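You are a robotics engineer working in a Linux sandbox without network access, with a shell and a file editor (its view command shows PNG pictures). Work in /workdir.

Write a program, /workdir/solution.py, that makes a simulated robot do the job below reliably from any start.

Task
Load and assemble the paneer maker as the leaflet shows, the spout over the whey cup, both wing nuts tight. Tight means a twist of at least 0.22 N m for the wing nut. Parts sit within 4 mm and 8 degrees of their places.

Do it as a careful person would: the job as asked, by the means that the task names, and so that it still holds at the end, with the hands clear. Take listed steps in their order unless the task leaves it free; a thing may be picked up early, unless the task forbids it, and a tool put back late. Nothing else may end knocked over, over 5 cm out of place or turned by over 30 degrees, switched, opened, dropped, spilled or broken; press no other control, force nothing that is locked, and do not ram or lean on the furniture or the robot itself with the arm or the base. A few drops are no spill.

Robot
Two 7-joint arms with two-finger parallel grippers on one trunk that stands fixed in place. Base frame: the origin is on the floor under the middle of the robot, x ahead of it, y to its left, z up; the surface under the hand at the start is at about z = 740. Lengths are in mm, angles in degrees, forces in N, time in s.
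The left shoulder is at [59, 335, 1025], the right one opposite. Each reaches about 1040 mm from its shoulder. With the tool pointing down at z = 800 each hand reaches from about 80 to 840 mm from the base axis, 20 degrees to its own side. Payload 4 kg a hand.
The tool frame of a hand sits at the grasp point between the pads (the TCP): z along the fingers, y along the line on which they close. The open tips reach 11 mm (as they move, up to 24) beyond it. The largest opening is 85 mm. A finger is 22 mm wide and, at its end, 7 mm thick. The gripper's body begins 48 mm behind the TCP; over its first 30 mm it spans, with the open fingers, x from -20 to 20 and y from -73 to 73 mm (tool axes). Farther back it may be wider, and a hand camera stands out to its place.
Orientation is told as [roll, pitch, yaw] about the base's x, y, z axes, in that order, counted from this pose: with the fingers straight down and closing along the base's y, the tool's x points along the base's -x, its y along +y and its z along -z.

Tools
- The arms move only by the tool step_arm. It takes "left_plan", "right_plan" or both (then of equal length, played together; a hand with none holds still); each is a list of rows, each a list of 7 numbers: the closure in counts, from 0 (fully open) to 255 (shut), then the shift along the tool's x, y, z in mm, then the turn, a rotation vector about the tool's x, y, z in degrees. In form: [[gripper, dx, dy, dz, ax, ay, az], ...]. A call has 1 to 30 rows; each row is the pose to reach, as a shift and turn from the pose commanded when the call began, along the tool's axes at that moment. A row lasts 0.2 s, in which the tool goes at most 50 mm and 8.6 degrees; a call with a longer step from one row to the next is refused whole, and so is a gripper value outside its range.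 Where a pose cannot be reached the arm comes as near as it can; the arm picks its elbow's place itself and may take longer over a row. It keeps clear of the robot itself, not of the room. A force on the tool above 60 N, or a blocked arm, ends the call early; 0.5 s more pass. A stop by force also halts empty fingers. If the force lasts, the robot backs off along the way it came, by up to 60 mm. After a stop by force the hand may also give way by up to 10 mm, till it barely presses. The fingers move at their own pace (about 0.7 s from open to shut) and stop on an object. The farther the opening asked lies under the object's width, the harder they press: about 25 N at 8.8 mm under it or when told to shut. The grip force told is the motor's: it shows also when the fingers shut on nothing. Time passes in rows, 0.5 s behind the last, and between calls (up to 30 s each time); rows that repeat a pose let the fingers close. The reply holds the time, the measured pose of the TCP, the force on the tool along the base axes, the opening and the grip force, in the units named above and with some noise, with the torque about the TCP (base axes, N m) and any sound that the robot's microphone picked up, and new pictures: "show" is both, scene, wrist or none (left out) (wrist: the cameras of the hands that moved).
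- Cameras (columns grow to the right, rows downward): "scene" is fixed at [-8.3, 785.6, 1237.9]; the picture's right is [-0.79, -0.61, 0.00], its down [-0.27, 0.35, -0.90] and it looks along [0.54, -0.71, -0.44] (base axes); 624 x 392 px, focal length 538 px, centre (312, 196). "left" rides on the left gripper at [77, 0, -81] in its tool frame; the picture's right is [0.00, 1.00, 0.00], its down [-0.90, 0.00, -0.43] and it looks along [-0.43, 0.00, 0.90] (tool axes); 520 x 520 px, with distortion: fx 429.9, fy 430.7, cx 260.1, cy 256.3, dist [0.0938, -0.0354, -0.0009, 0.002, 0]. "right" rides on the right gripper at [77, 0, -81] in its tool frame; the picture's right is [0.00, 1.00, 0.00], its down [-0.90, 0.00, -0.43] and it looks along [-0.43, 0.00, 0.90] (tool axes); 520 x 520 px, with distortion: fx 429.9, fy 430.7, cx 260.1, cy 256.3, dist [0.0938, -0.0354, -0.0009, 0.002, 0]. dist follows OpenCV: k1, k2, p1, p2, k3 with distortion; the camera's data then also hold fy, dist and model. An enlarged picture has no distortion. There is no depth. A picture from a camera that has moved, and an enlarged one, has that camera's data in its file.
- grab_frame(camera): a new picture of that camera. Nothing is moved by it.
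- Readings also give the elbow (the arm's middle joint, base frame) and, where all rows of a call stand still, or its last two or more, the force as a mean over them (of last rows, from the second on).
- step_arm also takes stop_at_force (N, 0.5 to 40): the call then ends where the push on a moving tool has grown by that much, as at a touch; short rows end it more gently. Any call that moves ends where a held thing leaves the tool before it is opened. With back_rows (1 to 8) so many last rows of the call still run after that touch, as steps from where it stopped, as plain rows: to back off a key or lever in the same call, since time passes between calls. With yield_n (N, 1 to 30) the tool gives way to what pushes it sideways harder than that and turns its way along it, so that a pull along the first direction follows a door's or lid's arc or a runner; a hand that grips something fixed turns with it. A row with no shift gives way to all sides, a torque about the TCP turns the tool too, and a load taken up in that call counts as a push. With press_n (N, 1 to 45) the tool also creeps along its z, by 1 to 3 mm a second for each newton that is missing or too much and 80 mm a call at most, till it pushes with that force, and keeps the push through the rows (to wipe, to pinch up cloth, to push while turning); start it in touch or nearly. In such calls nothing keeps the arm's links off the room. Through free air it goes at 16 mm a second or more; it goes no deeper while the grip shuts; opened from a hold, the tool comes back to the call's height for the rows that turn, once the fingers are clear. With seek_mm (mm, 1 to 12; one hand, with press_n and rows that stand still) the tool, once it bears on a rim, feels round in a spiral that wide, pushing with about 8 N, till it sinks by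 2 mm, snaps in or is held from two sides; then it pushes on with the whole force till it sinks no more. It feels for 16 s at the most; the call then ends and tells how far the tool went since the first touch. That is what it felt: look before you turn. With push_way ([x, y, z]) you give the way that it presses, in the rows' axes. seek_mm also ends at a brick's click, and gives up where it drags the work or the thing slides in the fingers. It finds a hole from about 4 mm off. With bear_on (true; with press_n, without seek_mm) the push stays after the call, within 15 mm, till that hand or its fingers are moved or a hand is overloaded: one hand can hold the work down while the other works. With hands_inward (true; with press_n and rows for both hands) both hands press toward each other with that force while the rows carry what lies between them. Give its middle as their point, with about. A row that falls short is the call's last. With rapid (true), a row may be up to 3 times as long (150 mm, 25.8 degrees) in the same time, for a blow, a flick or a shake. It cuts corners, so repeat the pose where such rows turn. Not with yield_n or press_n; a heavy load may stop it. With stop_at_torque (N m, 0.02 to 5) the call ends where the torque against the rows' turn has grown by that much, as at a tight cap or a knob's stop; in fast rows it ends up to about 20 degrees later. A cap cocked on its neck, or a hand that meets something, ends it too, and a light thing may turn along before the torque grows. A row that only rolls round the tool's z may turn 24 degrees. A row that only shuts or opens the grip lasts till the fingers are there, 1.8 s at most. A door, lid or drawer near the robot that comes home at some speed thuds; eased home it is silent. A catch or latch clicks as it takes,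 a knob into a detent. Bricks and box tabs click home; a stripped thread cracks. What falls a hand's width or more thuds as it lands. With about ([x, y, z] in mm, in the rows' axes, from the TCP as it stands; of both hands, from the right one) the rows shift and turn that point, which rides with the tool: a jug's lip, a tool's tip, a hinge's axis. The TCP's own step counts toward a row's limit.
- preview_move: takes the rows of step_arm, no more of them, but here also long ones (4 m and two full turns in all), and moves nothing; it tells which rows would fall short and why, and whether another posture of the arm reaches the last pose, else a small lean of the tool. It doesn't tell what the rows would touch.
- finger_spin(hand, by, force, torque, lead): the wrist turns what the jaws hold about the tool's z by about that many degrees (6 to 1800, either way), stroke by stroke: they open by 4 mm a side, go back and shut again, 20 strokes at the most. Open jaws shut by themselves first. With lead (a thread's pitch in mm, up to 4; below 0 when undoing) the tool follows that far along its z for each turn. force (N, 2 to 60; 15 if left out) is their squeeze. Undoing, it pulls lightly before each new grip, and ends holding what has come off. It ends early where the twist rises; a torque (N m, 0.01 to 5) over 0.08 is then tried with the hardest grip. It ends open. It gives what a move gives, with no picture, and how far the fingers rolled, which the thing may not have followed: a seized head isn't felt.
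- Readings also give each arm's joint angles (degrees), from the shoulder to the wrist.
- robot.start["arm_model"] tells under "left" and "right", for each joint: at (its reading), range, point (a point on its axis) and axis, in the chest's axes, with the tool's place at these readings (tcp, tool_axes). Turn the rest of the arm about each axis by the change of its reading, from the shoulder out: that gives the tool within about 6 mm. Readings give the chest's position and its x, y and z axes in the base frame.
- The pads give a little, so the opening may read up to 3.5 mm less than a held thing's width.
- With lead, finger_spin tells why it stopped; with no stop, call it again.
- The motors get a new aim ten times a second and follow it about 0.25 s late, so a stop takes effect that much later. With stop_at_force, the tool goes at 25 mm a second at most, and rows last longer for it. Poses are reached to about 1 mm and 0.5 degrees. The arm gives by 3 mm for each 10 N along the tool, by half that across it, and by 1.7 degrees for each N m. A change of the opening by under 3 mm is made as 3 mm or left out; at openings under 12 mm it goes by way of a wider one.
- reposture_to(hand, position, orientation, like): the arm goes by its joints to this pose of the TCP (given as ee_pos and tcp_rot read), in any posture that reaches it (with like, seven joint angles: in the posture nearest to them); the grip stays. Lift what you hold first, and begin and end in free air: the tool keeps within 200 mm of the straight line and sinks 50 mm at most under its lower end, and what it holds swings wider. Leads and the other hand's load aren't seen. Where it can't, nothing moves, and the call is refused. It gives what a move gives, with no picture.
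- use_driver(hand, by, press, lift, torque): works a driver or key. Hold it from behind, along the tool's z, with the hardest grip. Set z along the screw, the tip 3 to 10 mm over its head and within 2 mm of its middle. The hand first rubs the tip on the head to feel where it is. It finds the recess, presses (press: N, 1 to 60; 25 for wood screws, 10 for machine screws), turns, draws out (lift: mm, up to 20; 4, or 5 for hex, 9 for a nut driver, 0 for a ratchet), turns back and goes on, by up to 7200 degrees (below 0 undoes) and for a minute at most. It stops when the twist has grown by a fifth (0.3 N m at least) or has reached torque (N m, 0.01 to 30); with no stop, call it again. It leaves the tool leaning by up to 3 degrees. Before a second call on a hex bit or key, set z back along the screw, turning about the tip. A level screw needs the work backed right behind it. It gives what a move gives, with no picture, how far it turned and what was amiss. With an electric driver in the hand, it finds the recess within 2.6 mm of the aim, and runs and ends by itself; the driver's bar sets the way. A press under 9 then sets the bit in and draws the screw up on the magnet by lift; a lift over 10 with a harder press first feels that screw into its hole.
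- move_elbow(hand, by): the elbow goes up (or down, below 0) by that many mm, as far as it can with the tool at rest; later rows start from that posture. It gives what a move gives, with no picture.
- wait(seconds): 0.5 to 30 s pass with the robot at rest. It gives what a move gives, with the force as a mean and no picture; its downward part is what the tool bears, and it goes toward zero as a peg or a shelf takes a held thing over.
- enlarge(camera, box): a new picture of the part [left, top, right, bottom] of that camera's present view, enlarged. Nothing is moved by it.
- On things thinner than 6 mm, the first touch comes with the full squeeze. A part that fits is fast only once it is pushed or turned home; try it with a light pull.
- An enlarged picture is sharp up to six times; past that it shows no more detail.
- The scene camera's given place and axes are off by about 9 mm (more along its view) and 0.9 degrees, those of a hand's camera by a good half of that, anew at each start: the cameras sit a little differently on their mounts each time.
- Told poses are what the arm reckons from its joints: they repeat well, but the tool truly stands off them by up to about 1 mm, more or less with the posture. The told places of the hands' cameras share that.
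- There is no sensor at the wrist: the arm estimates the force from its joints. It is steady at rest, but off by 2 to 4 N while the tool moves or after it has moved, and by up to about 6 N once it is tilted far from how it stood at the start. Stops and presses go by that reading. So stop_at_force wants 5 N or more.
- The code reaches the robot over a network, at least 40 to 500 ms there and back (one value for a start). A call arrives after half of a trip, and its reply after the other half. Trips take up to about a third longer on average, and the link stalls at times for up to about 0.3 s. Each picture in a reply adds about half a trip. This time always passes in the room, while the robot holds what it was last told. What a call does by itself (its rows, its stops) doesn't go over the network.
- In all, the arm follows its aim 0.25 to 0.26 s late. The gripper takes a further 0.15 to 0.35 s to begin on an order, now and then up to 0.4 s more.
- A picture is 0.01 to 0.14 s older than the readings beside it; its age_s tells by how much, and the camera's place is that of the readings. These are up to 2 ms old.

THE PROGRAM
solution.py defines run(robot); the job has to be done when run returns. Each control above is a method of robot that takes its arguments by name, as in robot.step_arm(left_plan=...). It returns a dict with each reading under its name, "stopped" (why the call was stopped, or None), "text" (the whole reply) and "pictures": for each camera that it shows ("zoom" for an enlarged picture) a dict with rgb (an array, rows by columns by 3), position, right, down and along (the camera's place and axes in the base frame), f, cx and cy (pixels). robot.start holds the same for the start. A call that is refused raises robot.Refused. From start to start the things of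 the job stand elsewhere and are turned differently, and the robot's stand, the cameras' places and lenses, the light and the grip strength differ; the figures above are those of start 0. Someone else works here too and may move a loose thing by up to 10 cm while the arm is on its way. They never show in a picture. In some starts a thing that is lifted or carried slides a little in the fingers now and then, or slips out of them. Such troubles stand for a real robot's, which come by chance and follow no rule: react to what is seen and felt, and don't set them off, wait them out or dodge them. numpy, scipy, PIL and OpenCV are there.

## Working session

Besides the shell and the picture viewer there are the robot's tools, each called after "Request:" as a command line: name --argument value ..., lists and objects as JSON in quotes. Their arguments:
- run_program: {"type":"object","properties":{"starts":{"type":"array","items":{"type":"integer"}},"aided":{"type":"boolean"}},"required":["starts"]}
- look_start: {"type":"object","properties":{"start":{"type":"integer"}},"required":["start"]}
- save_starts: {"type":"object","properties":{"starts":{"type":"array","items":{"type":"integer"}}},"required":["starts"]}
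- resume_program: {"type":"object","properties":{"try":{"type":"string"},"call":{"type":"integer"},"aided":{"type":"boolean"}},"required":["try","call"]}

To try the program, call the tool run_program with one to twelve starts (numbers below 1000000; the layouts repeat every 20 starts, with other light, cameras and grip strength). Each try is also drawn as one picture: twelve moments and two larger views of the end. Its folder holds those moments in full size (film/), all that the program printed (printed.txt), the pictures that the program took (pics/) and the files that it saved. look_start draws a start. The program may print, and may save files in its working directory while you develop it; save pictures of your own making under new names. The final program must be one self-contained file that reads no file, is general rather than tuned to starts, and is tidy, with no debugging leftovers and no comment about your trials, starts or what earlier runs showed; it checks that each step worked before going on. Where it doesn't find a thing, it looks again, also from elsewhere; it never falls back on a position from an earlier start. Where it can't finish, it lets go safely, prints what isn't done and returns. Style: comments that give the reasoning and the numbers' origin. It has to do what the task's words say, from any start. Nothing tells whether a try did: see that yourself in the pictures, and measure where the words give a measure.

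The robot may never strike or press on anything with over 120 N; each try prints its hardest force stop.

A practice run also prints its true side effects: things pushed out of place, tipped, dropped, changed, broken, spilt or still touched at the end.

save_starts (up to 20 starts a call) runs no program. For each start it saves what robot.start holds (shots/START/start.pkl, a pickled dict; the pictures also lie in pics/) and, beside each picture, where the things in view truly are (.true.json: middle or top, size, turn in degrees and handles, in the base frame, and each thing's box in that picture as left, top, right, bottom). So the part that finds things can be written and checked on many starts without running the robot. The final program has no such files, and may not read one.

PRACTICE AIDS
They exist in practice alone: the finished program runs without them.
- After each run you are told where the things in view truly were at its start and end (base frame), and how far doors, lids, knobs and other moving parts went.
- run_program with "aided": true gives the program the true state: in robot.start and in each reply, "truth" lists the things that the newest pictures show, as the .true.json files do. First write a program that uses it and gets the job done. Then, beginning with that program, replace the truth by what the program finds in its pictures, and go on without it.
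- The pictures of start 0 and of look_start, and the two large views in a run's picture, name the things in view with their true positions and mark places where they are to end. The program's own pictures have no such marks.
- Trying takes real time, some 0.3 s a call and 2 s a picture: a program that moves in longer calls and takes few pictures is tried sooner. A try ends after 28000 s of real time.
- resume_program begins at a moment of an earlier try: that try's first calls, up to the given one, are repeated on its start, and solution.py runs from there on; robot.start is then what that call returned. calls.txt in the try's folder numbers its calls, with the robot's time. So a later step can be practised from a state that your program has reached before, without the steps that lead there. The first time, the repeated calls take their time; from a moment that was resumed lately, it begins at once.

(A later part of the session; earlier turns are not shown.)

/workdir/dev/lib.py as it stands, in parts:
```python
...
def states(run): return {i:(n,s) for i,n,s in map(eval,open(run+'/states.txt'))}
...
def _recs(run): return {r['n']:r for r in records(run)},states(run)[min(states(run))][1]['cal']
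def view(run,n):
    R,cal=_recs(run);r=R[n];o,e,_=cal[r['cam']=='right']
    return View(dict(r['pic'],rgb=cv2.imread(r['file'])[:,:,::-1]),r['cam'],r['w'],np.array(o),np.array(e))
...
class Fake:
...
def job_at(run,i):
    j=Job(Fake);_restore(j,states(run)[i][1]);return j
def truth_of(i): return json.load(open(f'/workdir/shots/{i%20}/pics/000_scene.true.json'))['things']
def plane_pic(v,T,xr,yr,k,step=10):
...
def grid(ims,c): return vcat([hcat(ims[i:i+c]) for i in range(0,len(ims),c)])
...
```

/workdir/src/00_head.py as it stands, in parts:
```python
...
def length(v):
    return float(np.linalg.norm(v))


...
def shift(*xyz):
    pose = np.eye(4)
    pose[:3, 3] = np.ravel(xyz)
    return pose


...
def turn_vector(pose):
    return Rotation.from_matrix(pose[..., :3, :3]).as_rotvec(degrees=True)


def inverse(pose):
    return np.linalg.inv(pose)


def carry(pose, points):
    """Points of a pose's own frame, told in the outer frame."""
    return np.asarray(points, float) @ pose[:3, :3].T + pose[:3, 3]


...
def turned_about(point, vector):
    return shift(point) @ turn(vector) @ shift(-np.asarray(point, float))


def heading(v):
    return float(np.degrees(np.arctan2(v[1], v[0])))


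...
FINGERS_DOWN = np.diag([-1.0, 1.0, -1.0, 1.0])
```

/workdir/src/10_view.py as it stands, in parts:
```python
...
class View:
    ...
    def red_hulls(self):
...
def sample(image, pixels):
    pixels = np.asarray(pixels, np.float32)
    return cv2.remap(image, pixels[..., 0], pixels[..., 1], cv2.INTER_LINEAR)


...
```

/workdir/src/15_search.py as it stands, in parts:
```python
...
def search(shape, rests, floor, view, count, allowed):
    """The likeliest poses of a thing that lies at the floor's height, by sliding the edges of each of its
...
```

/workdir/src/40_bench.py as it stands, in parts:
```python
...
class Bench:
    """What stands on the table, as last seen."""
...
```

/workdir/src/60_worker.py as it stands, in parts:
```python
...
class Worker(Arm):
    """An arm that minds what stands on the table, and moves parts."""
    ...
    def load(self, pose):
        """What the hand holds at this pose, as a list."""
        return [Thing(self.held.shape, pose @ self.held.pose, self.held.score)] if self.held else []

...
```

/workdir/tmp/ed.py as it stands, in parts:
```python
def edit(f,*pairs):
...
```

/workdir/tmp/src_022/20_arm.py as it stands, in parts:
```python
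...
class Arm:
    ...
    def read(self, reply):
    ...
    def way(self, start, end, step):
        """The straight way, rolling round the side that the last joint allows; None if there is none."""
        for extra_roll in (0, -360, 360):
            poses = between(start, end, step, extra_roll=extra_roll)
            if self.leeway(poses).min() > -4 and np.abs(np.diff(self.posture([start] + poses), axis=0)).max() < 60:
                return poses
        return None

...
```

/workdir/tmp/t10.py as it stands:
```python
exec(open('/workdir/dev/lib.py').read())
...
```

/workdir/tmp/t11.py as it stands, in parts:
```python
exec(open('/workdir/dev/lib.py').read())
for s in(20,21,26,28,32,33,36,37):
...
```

View /workdir/tmp/m.png

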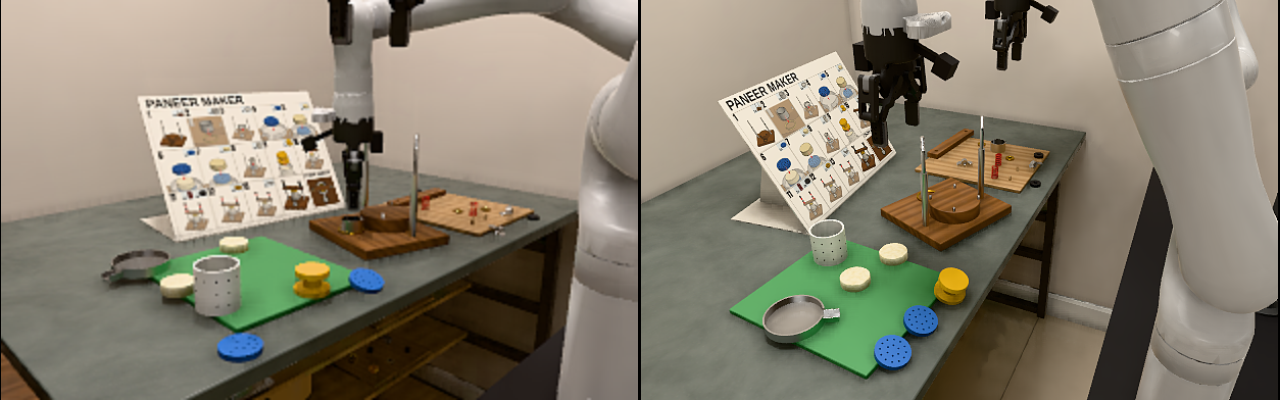

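```bash
cd /workdir; cat > tmp/fk.py <<'E'
import re,glob,pickle,numpy as np
from scipy.spatial.transform import Rotation as R
np.set_printoptions(suppress=True,precision=0)
S=pickle.load(open('/workdir/shots/0/start.pkl','rb'))
def fk(q,side='right'):
    M=S['arm_model'][side];T=np.eye(4);P=[]
    for at,p,ax,a in zip(M['at'],M['point'],M['axis'],q):
        p=np.array(p,float);P.append((T@np.r_[p,1])[:3]+[0,0,1025])
        A=np.eye(4);A[:3,:3]=R.from_rotvec(np.array(ax)*(a-at),degrees=True).as_matrix();A[:3,3]=p-A[:3,:3]@p;T=T@A
    return P
E
python3 - <<'E'
exec(open('tmp/fk.py').read())
for f in sorted(glob.glob('runs/*/calls_full.txt')):
    k=0
    for l in open(f):
        if 'leant' in l and k<2:
            k+=1;w=re.search(r'the (\w+ [\w ]+) leant on ([^|]*)',l)
            q=eval(re.search(r'joint angles: (\[[^\]]*\])',l).group(1));P=fk(q,w.group(1).split()[0])
            print(f.split('/')[1],l.split()[1],w.group(1),w.group(2)[-8:],'elbow',P[3],'wrist',P[5])
print()
for f in sorted(glob.glob('runs/02[28]*/calls_full.txt')):
    m={'left':0,'right':0}
    for l in open(f):
        g=re.search(r'joint angles: (\[[^\]]*\])',l)
        if g:
            side='left' if 'left' in l.split('=>')[0] else 'right';P=fk(eval(g.group(1)),side);m[side]=max(m[side],abs(P[3][1]),abs(P[5][1]))
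    print(f.split('/')[1],'%.0f %.0f'%(m['left'],m['right']),end='; ')
print();print(S.keys())
import json
for i in range(20):
    s=pickle.load(open(f'shots/{i}/start.pkl','rb'));print(i,s['chest position'],s['pictures']['scene']['position'],end='; ')
E
```

```text
007_start7 38 right forearm to 11 N
 elbow [ 338. -424. 1327.] wrist [ 619. -500. 1208.]
007_start7 40 right forearm  to 9 N
 elbow [ 260. -223. 1379.] wrist [ 535.  -70. 1375.]
022_start0 554 right upper arm to 22 N  elbow [ 180. -528. 1377.] wrist [ 464. -485. 1505.]
022_start0 729 right forearm to 24 N  elbow [ 175. -382. 1426.] wrist [ 441. -542. 1375.]
022_start4 814 right forearm to 47 N  elbow [ 321. -333. 1355.] wrist [ 592. -490. 1378.]
022_start4 816 right forearm to 10 N  elbow [ 163. -353. 1432.] wrist [ 473. -403. 1420.]
028_start21 76 right upper arm to 48 N  elbow [ 200. -480. 1392.] wrist [ 385. -445. 1140.]
028_start21 78 right upper arm to 46 N  elbow [ 229. -320. 1410.] wrist [ 367. -151. 1184.]
028_start26 101 right forearm to 60 N  elbow [ 322. -622. 1179.] wrist [ 621. -693. 1112.]
028_start26 102 right forearm to 34 N  elbow [ 321. -621. 1182.] wrist [ 620. -694. 1120.]
028_start33 100 right upper arm o 106 N  elbow [ 315. -568. 1260.] wrist [ 605. -582. 1139.]
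028_start33 103 right forearm to 15 N  elbow [ 301. -536. 1302.] wrist [ 578. -593. 1165.]
028_start36 78 right upper arm to 30 N  elbow [ 307. -477. 1332.] wrist [ 574. -415. 1179.]
028_start36 79 right upper arm to 18 N  elbow [ 262. -442. 1377.] wrist [ 574. -414. 1398.]
028_start37 78 right forearm to 21 N  elbow [ 280. -552. 1307.] wrist [ 547. -591. 1146.]
028_start37 79 right forearm  to 6 N  elbow [ 243. -506. 1360.] wrist [ 546. -590. 1367.]

022_start0 769 542; 022_start14 637 520; 022_start3 519 581; 022_start4 666 490; 028_start20 620 522; 028_start21 643 480; 028_start24 528 476; 028_start25 564 497; 028_start26 447 695; 028_start27 529 482; 028_start28 624 528; 028_start32 564 540; 028_start33 578 596; 028_start36 653 493; 028_start37 553 597; 028_start38 488 519; 
dict_keys(['stopped', 'text', 't', 'left_ee_pos', 'left_tcp_rot', 'left_wrist_force', 'left_ft_torque', 'left_gripper_width', 'left_gripper_force', 'left_joint angles', 'left_elbow', 'right_ee_pos', 'right_tcp_rot', 'right_wrist_force', 'right_ft_torque', 'right_gripper_width', 'right_gripper_force', 'right_joint angles', 'right_elbow', 'chest position', 'chest axes', 'pictures', 'arm_model'])
0 [-0.0, 0.1, 1024.8] [  -8.  786. 1238.]; 1 [-0.0, -0.1, 1024.8] [  19.  914. 1182.]; 2 [0.1, 0.0, 1024.7] [ 140.   10. 1812.]; 3 [-0.1, 0.1, 1024.8] [ -77. 1001. 1169.]; 4 [-0.1, -0.0, 1024.9] [ 242.  959. 1172.]; 5 [-0.1, -0.1, 1024.9] [ -15.  812. 1165.]; 6 [-0.2, -0.0, 1024.7] [  97.  683. 1308.]; 7 [0.1, -0.1, 1025.0] [  69.  943. 1105.]; 8 [0.1, 0.0, 1024.7] [  12.  835. 1255.]; 9 [-0.0, 0.1, 1024.7] [ 197.  830. 1237.]; 10 [-0.0, -0.2, 1024.9] [ 308.  868. 1253.]; 11 [-0.1, 0.0, 1024.8] [ 122.  793. 1309.]; 12 [0.0, 0.0, 1024.9] [  64. 1149. 1157.]; 13 [-0.1, 0.0, 1024.9] [  32. 1126. 1415.]; 14 [0.1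, 0.1, 1024.8] [ 100.  918. 1189.]; 15 [0.1, 0.0, 1024.7] [ 278.  901. 1176.]; 16 [0.0, -0.0, 1024.8] [ 222. 1003. 1073.]; 17 [-0.0, -0.0, 1024.7] [  17.  868. 1177.]; 18 [0.1, -0.1, 1024.8] [  84.  697. 1190.]; 19 [-0.1, 0.0, 1024.9] [  66.  850. 1268.]; 
```

```bash
cd /workdir; export OMP_NUM_THREADS=1; cat > tmp/t12.py <<'E'
exec(open('dev/lib.py').read())
ims=[]
for i in range(20):
    s=pickle.load(open(f'shots/{i}/start.pkl','rb'));P=s['pictures']['scene']
    xs=np.arange(1000,150,-4.);ys=np.arange(-100,-1000,-4.)
    X,Y=np.meshgrid(xs,ys,indexing='ij');W=np.dstack([X,Y,X*0+740])-P['position']
    d=W@np.array(P['along']);u=W@np.array(P['right'])/d*P['f']+P['cx'];v=W@np.array(P['down'])/d*P['f']+P['cy']
    im=cv2.remap(np.array(P['rgb'],'u1')[:,:,::-1],u.astype('f4'),v.astype('f4'),1)
    for y in(-500,-600,-700): cv2.line(im,((-100-y)//4,195),((-100-y)//4,212),(255,255,0))
    cv2.putText(im,str(i),(3,15),0,.5,(0,255,255));ims.append(im)
    T=truth_of(i)
    if i==0: print([t['name'] for t in T])
cv2.imwrite('tmp/m.png',grid(ims,5))
E
python3 tmp/t12.py; cat src/30_calib.py | sed -n 95,126p
```

```text
['paneer maker base', 'drip dish', 'whey cup', 'drain disc', 'cake of curd', 'drain disc', 'cake of curd', 'cheese hoop', 'follower', 'press bar', 'spring seat', 'press spring', 'thick washer', 'spring seat', 'press spring', 'thick washer']
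    def look_from(poses):
        for pose in poses:
            if arm.reposture(pose):
                told = arm.pose[:3, 3]
                views.append(arm.look())
                offsets.append(views[-1].tool[:3, 3] - told)

    # Two looks across the table show roughly where the leaflet stands.
    look_from(shift(520, arm.sign * y, 1120) @ turn(-arm.sign * y / 10 * EZ) @ turn(-25 * EY)
              @ FINGERS_DOWN @ turn(-arm.sign * 30 * EZ) for y in (190, 90))
    look_from(calibration_poses(arm, np.median(adjust_camera(views, 2)[1], 0), 6)[::-1])
    arm.camera_error, points = adjust_camera(views, 3)
    arm.camera_offset = np.mean(offsets, 0)
    return points


def leaflet_from(points):
    """The leaflet, from points of its print: it lies in their plane and stands on the table."""
    points = points[points[:, 2] > TABLE + 25]
    trios = points[np.random.default_rng(0).integers(len(points), size=(200, 3))]
    normals = unit(np.cross(trios[:, 1] - trios[:, 0], trios[:, 2] - trios[:, 0]))
    near = np.abs(normals @ points.T - (normals * trios[:, 0]).sum(1, keepdims=True)) < 3
    points = points[near[(near.sum(1) * normals.any(1)).argmax()]]
    middle = points.mean(0)
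    normal = np.linalg.svd(points - middle, full_matrices=False)[2][2]
    normal *= np.sign(normal[2])
    right = unit(np.cross(EZ, normal))
    up = np.cross(normal, right)
    pose = shift(middle + right * np.percentile((points - middle) @ right, (1, 99)).mean()
                 + up * (TABLE - middle[2]) / up[2])
    pose[:3, :3] = np.column_stack([right, up, normal])
    return Thing(LEAFLET, pose)
```

View /workdir/tmp/m.png

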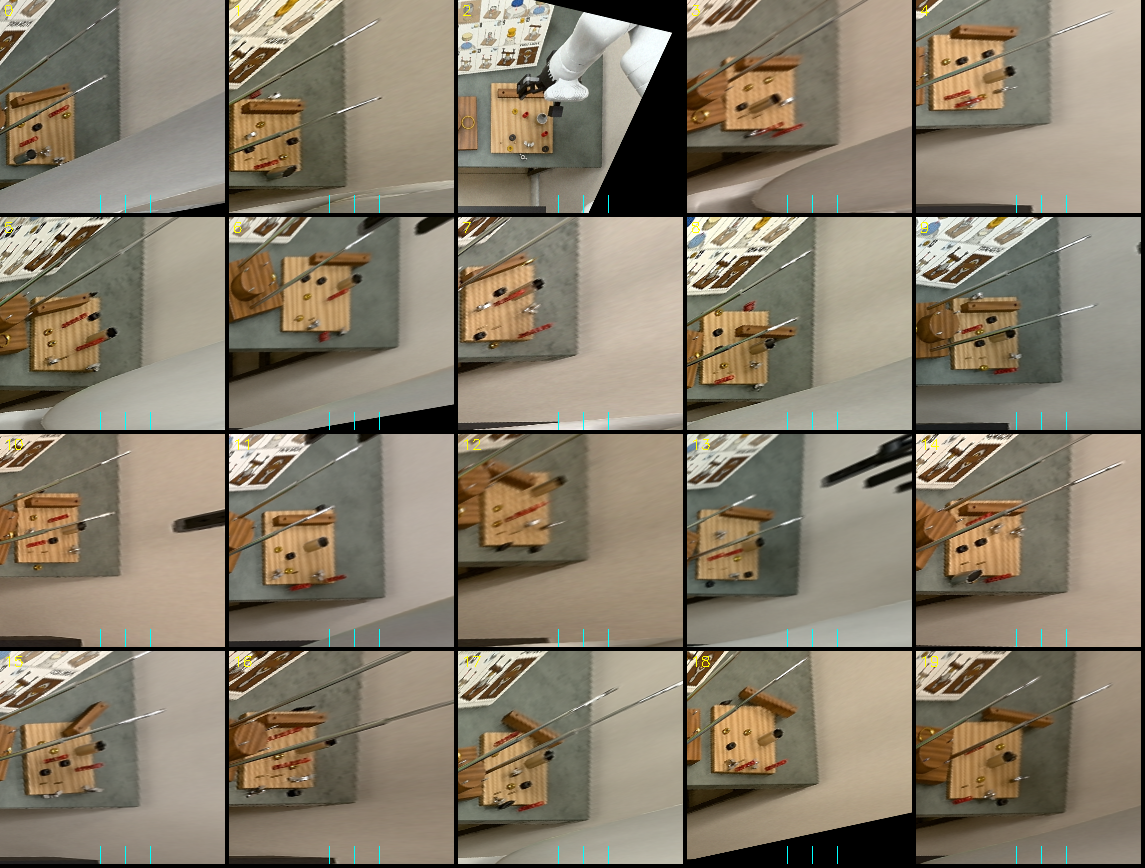

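```bash
cd /workdir; export OMP_NUM_THREADS=1; cat > tmp/t13.py <<'E'
exec(open('dev/lib.py').read());exec(open('tmp/fk.py').read())
ims=[]
for s in (20,21,26,33,36,37,32,27):
    run=f'runs/028_start{s}';j=job_at(run,0);B=j.bench.boards[1].pose;iB=inverse(B)
    print(s,'board',B[:2,3],'%.1f'%heading(B[:,0]),'curd',(iB@j.bench.boards[0].pose)[:2,3],'%.1f'%heading((iB@j.bench.boards[0].pose)[:,0]),'leaf',(iB@j.bench.leaflet.pose)[:2,3],'base',(iB@j.bench.base.pose)[:2,3])
    for l in open(run+'/calls_full.txt'):
        if 'blocked' in l:
            P=fk(eval(re.search(r'joint angles: (\[[^\]]*\])',l).group(1)));print('   ',carry(iB,P[3])[1].round(),carry(iB,P[5])[1].round(),end='')
    print()
    Rr,_=_recs(run);n0=states(run)[0][0]
    V=[view(run,n) for n in Rr if n<n0 and Rr[n]['cam']=='right' and Rr[n]['pic']['along'][2]<-.99 and Rr[n]['pic']['position'][1]<-350]
    ims.append(plane_pic(V[1],B,(-260,100),(-380,-60),.9,20))
cv2.imwrite('tmp/m.png',grid(ims,4))
E
python3 tmp/t13.py
```

```text
20 board [ 469. -259.] -0.0 curd [  5. 587.] 1.8 leaf [225. 385.] base [  1. 291.]

21 board [ 467. -209.] -0.6 curd [ -8. 558.] -4.3 leaf [188. 314.] base [-52. 269.]
    -261.0 -200.0
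26 board [ 670. -404.] -0.8 curd [-16. 577.] 4.7 leaf [197. 322.] base [ 18. 267.]
    -222.0 -289.0    -221.0 -290.0    -189.0 -291.0    -191.0 -291.0    -183.0 -291.0    -189.0 -291.0
33 board [ 568. -309.] -0.1 curd [  9. 591.] -4.2 leaf [210. 263.] base [-27. 280.]
    -260.0 -274.0    -228.0 -285.0    -220.0 -287.0    -218.0 -287.0    -159.0 -287.0
36 board [ 569. -210.] 0.1 curd [ 10. 572.] -2.0 leaf [214. 365.] base [  2. 269.]
    -267.0 -205.0    -248.0 -281.0    -175.0 -283.0    -165.0 -282.0    -238.0 -281.0    -257.0 -200.0
37 board [ 518. -309.] -0.1 curd [ 29. 566.] 2.5 leaf [230. 300.] base [-37. 276.]
    -244.0 -282.0    -214.0 -284.0
32 board [ 669. -310.] 0.1 curd [ 17. 579.] -8.8 leaf [227. 208.] base [ 19. 297.]

27 board [ 619. -211.] 0.3 curd [ 17. 609.] 2.6 leaf [219. 257.] base [ 37. 317.]
```

View /workdir/tmp/m.png

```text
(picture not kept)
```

```bash
cd /workdir; export OMP_NUM_THREADS=1; cat src/65_nuts.py; ls runs | grep 027; grep "joint angles" runs/027*/calls_full.txt | sed -n '14,30p' | sed -E "s/.*## ([0-9]+) [a-z_]+ \{([^}]*)\}.*(joint angles[^|]*).*/\1 \2 \3/" | cut -c1-190; python3 - <<'E'
import json
for i in range(20):
    T=json.load(open(f'/workdir/shots/{i}/pics/000_scene.true.json'))['things'];t=T[0];print(i,[round(x) for x in (t.get('middle') or t.get('top'))[:2]],end='; ')
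E
```

```text
# ---------------------------------------------------------------- screwing down a wing nut
# A rigid grip would drag the light base about. So the jaws stay loosely round the hub, as a fork,
# and the pads' edges push the wings.

FORK, CLEAR_OF_WINGS = 22, 50     # openings; the hub is 15.4 mm wide and the wings span 39.6 mm
STROKE = 180 + 38                 # half a turn, and the play before the pads' edges meet the wings
NUT_SEAT = 195.0                  # the top of the washer
# The task asks for 0.22 N m. A reading errs by 0.1 N m, anew after each move, so a mean of three has to be well over.
TIGHT = 0.5


def fork_pose(worker, nut):
    """Where the strokes begin: upright if the arm reaches, and with the last joint's range evenly shared."""
    poses = shift(nut.middle) @ np.array([lean @ spin for lean in leaning((0, 1), (5, 8), (10, 12)) for spin in ALL_ROUND])
    poses = poses @ FINGERS_DOWN @ shift(0, 0, -tip_reach(FORK))
    pose = easiest(worker, poses, [poses @ turn(STROKE * EZ), poses @ turn(STROKE / 2 * EZ), poses @ shift(0, 0, -20)],
                   lambda pose: 0, np.inf)[1]
    if pose is None:
        raise Setback("the wing nut is out of reach")
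    return pose


def follow_nut(worker, nut):
    """The nut as it sits now. It can only have turned and sunk, unless the base has been moved."""
    view = worker.look([nut], 14)
    for turns in (range(0, 180, 10), [0]):
        nut = best_of(fit(Thing(NUT, nut.pose @ turn(angle * EZ)), [view], [], 2, (0.5, 0.5, 2, 0.1, 0.1, 10)) for angle in turns)
    trace("nut", locals())
    if nut.score < SEEN:
        raise Setback("the wing nut is not between the fingers")
    return nut


def felt_twist(worker):
    """The mean resistance over three small turns."""
    return np.mean([worker.roll(1.5, 1.5) for _ in range(3)])


def turn_gently(worker, angle, idle):
    """Turn the fork, and stop if the nut comes tight. idle: what the twist reads without load."""
    for step in np.diff(spaced(0, angle, 30)):
        worker.roll(step, 5, stop_at_torque=0.4)
        for _ in range(8):
            if worker.squeeze < 1.7:      # a nut that resists with 0.3 N m pries at the jaws with about 2 N
                break
            twist = felt_twist(worker) - idle
            trace("twist", dict(note=(twist, worker.squeeze, worker.opening)))
            if twist > TIGHT:
                return True
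    return False


def screw_down(worker, nut):
    """Turn a nut on its post till it is tight on the washer. Returns it as it then sits."""
    home = fork_pose(worker, nut)
    worker.set_opening(CLEAR_OF_WINGS)
    worker.travel(home @ shift(0, 0, -20))
    home = shift(-nut.middle) @ home
    idle, tight, resisted = [], False, False
    for _ in range(24):      # it has 8 mm to go, at 1.25 mm a turn
        nut = follow_nut(worker, nut)
        gap = nut.pose[2, 3] - TABLE - NUT_SEAT
        if tight:
            break
        if worker.feel_to(between(worker.aim, shift(nut.middle) @ home, 4)) > 2.5:
            break
        start = (heading((inverse(worker.aim) @ nut.pose)[:, 0]) + 20) % 180 - 20
        idle.append(worker.roll(start, 24))
        worker.set_opening(FORK)
        if gap < 1.8 or resisted:
            tight = turn_gently(worker, STROKE - start, np.mean(idle))
        else:
            worker.roll(STROKE - start, 24, stop_at_torque=0.55)
            resisted = bool(worker.stopped)
        worker.set_opening(CLEAR_OF_WINGS)
        idle.append(worker.roll(30 - (heading((inverse(home) @ worker.aim)[:, 0]) + 30) % 360, 24))
    worker.move(worker.aim @ shift(0, 0, -20), 8)
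    if not tight or gap > 2:
        raise Setback("the wing nut has not come tight on its washer")
    return nut
027_start3
20 'right_plan': (1, [105.0, 0.518, -0.044, -0.046, -0.146, -0.081, 0.246]), 'stop_at_force': 7.0 joint angles: [-6.5, 53.3, -65.1, 60.7, 46.7, 89.7, 81.7]
21 'right_plan': (1, [105.0, 0.0, 0.0, 0.0, 0.0, 0.0, 1.182]) joint angles: [-6.4, 53.3, -64.9, 60.6, 46.5, 89.7, 80.8]
22 'right_plan': (1, [189.0, 0.0, 0.0, 0.0, 0.0, 0.0, 0.0]) joint angles: [-6.4, 53.3, -64.9, 60.6, 46.5, 89.7, 80.8]
23 'right_plan': (10, [189.0, 0.0, 0.0, 0.0, 0.0, 0.0, 216.818]), 'stop_at_torque': 0.55 joint angles: [45.9, 50.4, 66.4, 64.0, -45.1, 89.9, -81.3]
24 'right_plan': (1, [105.0, 0.0, 0.0, 0.0, 0.0, 0.0, 0.0]) joint angles: [45.9, 50.4, 66.3, 63.9, -45.0, 89.9, -81.3]
25 'right_plan': (10, [105.0, -0.0, -0.0, -0.0, -0.0, -0.0, -218.138]) joint angles: [-6.1, 52.1, -62.4, 60.9, 44.4, 88.4, 83.0]
27 'right_plan': (1, [105.0, 0.013, 0.004, 0.805, 0.238, 0.01, 0.073]), 'stop_at_force': 7.0 joint angles: [-5.6, 52.3, -61.9, 60.3, 44.2, 89.0, 82.9]
28 'right_plan': (1, [105.0, 0.0, 0.0, 0.0, 0.0, 0.0, 2.113]) joint angles: [-5.5, 52.3, -61.5, 60.3, 43.9, 88.9, 81.3]
29 'right_plan': (1, [189.0, 0.0, 0.0, 0.0, 0.0, 0.0, 0.0]) joint angles: [-5.5, 52.3, -61.5, 60.3, 43.9, 88.9, 81.3]
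30 'right_plan': (9, [189.0, 0.0, 0.0, 0.0, 0.0, 0.0, 215.887]), 'stop_at_torque': 0.55 joint angles: [45.7, 50.5, 65.9, 63.6, -44.6, 90.0, -81.4]
31 'right_plan': (1, [105.0, 0.0, 0.0, 0.0, 0.0, 0.0, 0.0]) joint angles: [45.7, 50.5, 65.8, 63.6, -44.6, 90.0, -81.5]
32 'right_plan': (10, [105.0, -0.0, -0.0, -0.0, -0.0, -0.0, -217.996]) joint angles: [-6.0, 52.5, -62.9, 60.9, 45.2, 88.9, 82.3]
34 'right_plan': (1, [105.0, 0.065, 0.134, 0.206, -0.026, 0.156, -0.099]), 'stop_at_force': 7.0 joint angles: [-6.2, 52.6, -63.0, 60.8, 44.8, 88.9, 82.6]
35 'right_plan': (1, [105.0, 0.0, 0.0, 0.0, 0.0, 0.0, 1.392]) joint angles: [-6.1, 52.5, -62.8, 60.8, 44.6, 88.8, 81.7]
36 'right_plan': (1, [189.0, 0.0, 0.0, 0.0, 0.0, 0.0, 0.0]) joint angles: [-6.1, 52.5, -62.8, 60.8, 44.6, 88.8, 81.7]
37 'right_plan': (10, [189.0, 0.0, 0.0, 0.0, 0.0, 0.0, 216.608]), 'stop_at_torque': 0.55 joint angles: [44.5, 49.0, 62.0, 63.7, -42.1, 88.6, -82.7]
38 'right_plan': (1, [105.0, 0.0, 0.0, 0.0, 0.0, 0.0, 0.0]) joint angles: [44.4, 49.0, 61.9, 63.6, -42.0, 88.6, -82.6]Traceback (most recent call last):
  File "<stdin>", line 3, in <module>
TypeError: 'NoneType' object is not subscriptable
```

```bash
cd /workdir; export OMP_NUM_THREADS=1; cat > tmp/t14.py <<'E'
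exec(open('dev/lib.py').read())
S=Fake.start;M=S['arm_model']['right'];print(np.array(M['range']).T)
def chain(q):
    T=shift(S['chest position']);P=[];A=[]
    for at,p,ax,a in zip(M['at'],M['point'],M['axis'],q):
        P.append(carry(T,p));A.append(T[:3,:3]@ax);T=T@turned_about(p,np.array(ax)*(a-at))
    return T,np.array(P),np.array(A)
def sim(q,poses,start,W):
    q=np.array(q,float);T0=chain(q)[0];E=[]
    for p in poses:
        for _ in range(2):
            T,P,A=chain(q);d=p@inverse(start)@T0@inverse(T)
            J=np.vstack([np.radians(np.cross(A,P[5]-P)).T,A.T])
            q+=W*(np.linalg.pinv(J*W)@np.r_[carry(d,P[5])-P[5],turn_vector(d)])
        E.append(chain(q)[1][3])
    return q,E
D=[]
for run in ['runs/027_start3','runs/028_start20','runs/028_start32']:
    prev=None
    for l in open(run+'/calls_full.txt'):
        if 'joint angles' not in l or 'left' in l.split('=>')[0]: continue
        g=lambda k:eval(re.search(k+r': (\[[^\]]*\]|[-\d.]+)',l).group(1))
        P=shift(g('ee_pos'));P[:3,:3]=Rotation.from_euler('xyz',g('tcp_rot'),degrees=True).as_matrix();P=P@FINGERS_DOWN;q=np.array(g('joint angles'))
        if prev and 'step_arm' in l and length(turn_vector(inverse(prev[0])@P))>40: D.append((run[5:8],*prev,P,q))
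        prev=P,q
D=D[:4]+D[60::2];print(len(D))
w=Worker(Fake,'right',Bench())
for W in ([1]*7,):
    err=[]
    for r,P0,q0,P1,q1 in D:
        poses=w.way(P0,P1,40)
        if poses is None: continue
        q,E=sim(q0,poses,P0,np.array(W));e=E[-1][1]-chain(q1)[1][3][1];err.append(e)
        if len(err)<16: print(r,'q3',q0[2],'->',q1[2],'sim %.0f'%q[2],'q7',q0[6],q1[6],'%.0f'%q[6],'ey %.0f'%e)
    print(W,np.percentile(np.abs(err),(50,80,95,100)))
E
python3 tmp/t14.py
```

```text
[[-175. -126. -175.    2. -175. -117. -175.]
 [ 175.  126.  175.  145.  175.  117.  175.]]
52
027 q3 -13.4 -> 17.9 sim 18 q7 18.6 -113.6 -113 ey 1
027 q3 19.0 -> 19.2 sim 17 q7 -103.3 -88.6 -89 ey -3
027 q3 19.1 -> -22.1 sim -22 q7 -88.3 77.4 77 ey -0
027 q3 -27.3 -> 60.5 sim -1 q7 97.7 20.4 -5 ey -139
028 q3 -38.9 -> -47.4 sim -49 q7 -21.7 64.6 65 ey 2
028 q3 -27.4 -> -12.1 sim -12 q7 103.2 70.9 71 ey 2
028 q3 -24.7 -> -54.8 sim -64 q7 98.7 127.0 120 ey -23
028 q3 -15.2 -> 14.2 sim 15 q7 38.5 13.1 13 ey -0
028 q3 -5.6 -> -10.0 sim -10 q7 2.3 -8.9 -9 ey 0
028 q3 5.9 -> 4.3 sim 4 q7 23.4 -1.5 -2 ey 0
028 q3 18.3 -> 12.7 sim 13 q7 -62.7 -12.0 -12 ey -0
028 q3 6.1 -> 20.5 sim 21 q7 -103.7 -85.7 -86 ey 0
028 q3 25.0 -> 10.4 sim 10 q7 -72.0 -26.5 -27 ey -1
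028 q3 -29.8 -> -31.1 sim -32 q7 102.5 146.9 147 ey -0
028 q3 -14.1 -> 2.1 sim 1 q7 30.9 16.4 17 ey 1
[1, 1, 1, 1, 1, 1, 1] [  1.26   4.77  13.85 139.42]
```

```bash
cd /workdir; export OMP_NUM_THREADS=1; grep -n -A22 "^def aimed_at" src/30_calib.py; grep -n -A16 "^def calibration_poses" src/30_calib.py | tail -8; cat > tmp/t15.py <<'E'
exec(open('dev/lib.py').read());exec(open('tmp/fk.py').read())
print(truth_of(0)[0].keys())
for run in sorted(glob.glob('runs/028*')):
    m=0;e=0
    for l in list(open(run+'/calls_full.txt'))[:52]:
        g=re.search(r'joint angles: (\[[^\]]*\])',l)
        if g and 'right' in l.split('=>')[0] and int(l.split()[1])<46: P=fk(eval(g.group(1)));m=min(m,P[5][1]);e=min(e,P[3][1])
    print(run[-2:],round(m),round(e),end='; ')
print()
for i in range(20):
    t=truth_of(i)[0];print(i,[v for v in t.values() if isinstance(v,list)][0][:2],end='; ')
E
python3 tmp/t15.py
```

```text
7:def aimed_at(target, direction, distance, roll):
8-    """The tool pose whose camera looks at the target along a direction."""
9-    camera = turn(swing(-EZ, direction)) @ turn(roll * EZ) @ FINGERS_DOWN @ turn(90 * EZ)
10-    camera[:3, 3] = target - distance * unit(direction)
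11-    return camera @ inverse(MOUNT)
12-
13-
14-def match_features(views, least):
15-    """Image directions (points, views, 2) of the features that at least so many views share; NaN: unseen."""
16-    sift, matcher = cv2.SIFT_create(1200, enable_precise_upscale=True), cv2.BFMatcher()
17-    pixels, marks = [], []
18-    for view in views:
19-        keys, described = sift.detectAndCompute(cv2.cvtColor(view.rgb, cv2.COLOR_RGB2GRAY), None)
20-        pixels.append(np.array([key.pt for key in keys]))
21-        marks.append(described)
22-    tracks = {}
23-    for i, j in itertools.combinations(range(len(views)), 2):
24-        if min(len(pixels[i]), len(pixels[j])) < 2:
25-            continue
26-        for best, second in matcher.knnMatch(marks[i], marks[j], k=2):
27-            if best.distance > 0.7 * second.distance:
28-                continue
29-            a, b = (i, best.queryIdx), (j, best.trainIdx)
81-    if len(poses) < count:
82-        raise Setback("the leaflet is out of sight")
83-    apart = np.linalg.norm(poses[:, None, :3, :3] - poses[None, :, :3, :3], axis=(2, 3))
84-    apart += np.linalg.norm(poses[:, None, :3, 3] - poses[None, :, :3, 3], axis=2) / 200
85-    chosen = [int(apart.sum(1).argmax())]
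86-    while len(chosen) < count:
87-        chosen.append(int(apart[chosen].min(0).argmax()))
88-    return sorted(poses[chosen], key=lambda pose: arm.posture(pose)[0, 6])
dict_keys(['name', 'centre', 'size', 'yaw', 'tilt', 'foot_top_z', 'box'])
20 -399 -415; 21 -409 -360; 24 -401 -360; 25 -497 -408; 26 -533 -441; 27 -401 -350; 28 -528 -415; 32 -497 -420; 33 -523 -427; 36 -398 -355; 37 -486 -410; 38 -399 -463; 
0 [468.0, 32.0]; 1 [418.0, 60.0]; 2 [491.0, -82.0]; 3 [562.0, -78.0]; 4 [645.0, 73.0]; 5 [525.0, -13.0]; 6 [693.0, -137.0]; 7 [654.0, 107.0]; 8 [427.0, -3.0]; 9 [526.0, -88.0]; 10 [595.0, -44.0]; 11 [552.0, 2.0]; 12 [687.0, -13.0]; 13 [541.0, -29.0]; 14 [577.0, 16.0]; 15 [597.0, 6.0]; 16 [571.0, 59.0]; 17 [481.0, -33.0]; 18 [661.0, -63.0]; 19 [538.0, -50.0]; 
```

```bash
cd /workdir; export OMP_NUM_THREADS=1; cp -r src tmp/src_028; cat tmp/ed.py; cat > tmp/e1.py <<'E'
import sys; sys.path.insert(0,'/workdir/tmp')
from ed import edit
edit('10_view',
'''        self.fields = {}
''','',
'''    @functools.cached_property
    def tints(self):''','''    @property
    @functools.lru_cache(10)
    def tints(self):''',
('    def edge_field(self, shape):','    def red_hulls'),
'''    @functools.lru_cache(10)
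    def edge_field(self, outline_only):
        """The colour gradient's products xx, xy, yy; a step of one per cent in brightness gives 1.
        A spring is all edges, so it is matched by the outline round its red coils."""
        picture = self.red_hulls() if outline_only else self.rgb
        smooth = cv2.GaussianBlur(np.log(picture.astype(np.float32) + 30), (0, 0), 1.1)
        gx, gy = (cv2.Sobel(smooth, -1, *order, scale=36) for order in ((1, 0), (0, 1)))
        return np.dstack([(gx * gx).mean(2), (gx * gy).mean(2), (gy * gy).mean(2)])

''',
'''    xx, xy, yy = np.moveaxis(sample(view.edge_field(shape), pixels[:, None] + steps[:, None] * normal[:, None]), -1, 0)
''','''    probes = pixels[:, None] + steps[:, None] * normal[:, None]
    xx, xy, yy = np.moveaxis(sample(view.edge_field(shape.outline_only), probes), -1, 0)
''')
edit('15_search','view.edge_field(shape)','view.edge_field(shape.outline_only)')
edit('05_shapes','lru_cache(20000)','lru_cache(5000)')
E
cat tmp/t10.py | head -20
```

```text
def edit(f,*pairs):
    s=open(f).read()
    for a,b in zip(pairs[::2],pairs[1::2]):
        if isinstance(a,tuple):
            i=s.index(a[0]);j=s.index(a[1],i) if a[1] else len(s);s=s[:i]+b+s[j:]
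        else:
            assert a in s,(f,a);s=s.replace(a,b)
    open(f,'w').write(s)
exec(open('/workdir/dev/lib.py').read())
import resource
run='runs/028_start20';M('import');j=job_at(run,0);b=j.bench
V=views_before(run,54,4);M('views')
for k in(BASE,CURD_BOARD,SPRING_BOARD): sightings(k,k.rests,TABLE,V,[b.leaflet],lambda p,v:np.ones(len(p),bool));M(k.name)
W=views_before(run,71,10);middle=b.boards[1].middle
for k in LAID_OUT[SPRING_BOARD]:
    sightings(k,k.rests,TABLE+6,W,[b.leaflet,b.base],lambda places, view: (np.abs(places - middle)[:, :2].max(1) < 210) & b.on_table(places));M(k.name)
```

```bash
cd /workdir; export OMP_NUM_THREADS=1 OPENBLAS_NUM_THREADS=1; sed -i "s|    s=open(f).read()|    f=f if '/' in f else '/workdir/src/'+f+'.py';s=open(f).read()|" tmp/ed.py; python3 tmp/t10.py | tr '\n' ';'; echo; grep -q "lru_cache(5000)" src/05_shapes.py || python3 tmp/e1.py; python3 tmp/t10.py | tr '\n' ';'
```

```text
import 99 99 0 1s;views 106 106 0 1s;base 147 147 268 3s;curd board 151 151 268 4s;spring board 151 151 432 4s;press bar 220 220 1244 7s;whey cup 240 240 1840 8s;press spring 338 276 2153 9s;spring seat 366 292 4325 13s;thick washer 378 304 5875 16s;wing nut 385 313 7518 19s;
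import 99 99 0 0s;views 106 106 0 0s;base 147 148 268 3s;curd board 150 151 268 3s;spring board 150 151 432 4s;press bar 202 203 1244 6s;whey cup 222 222 1840 7s;press spring 300 226 2153 8s;spring seat 315 241 4325 12s;thick washer 321 247 5000 14s;wing nut 321 247 5000 18s;
```

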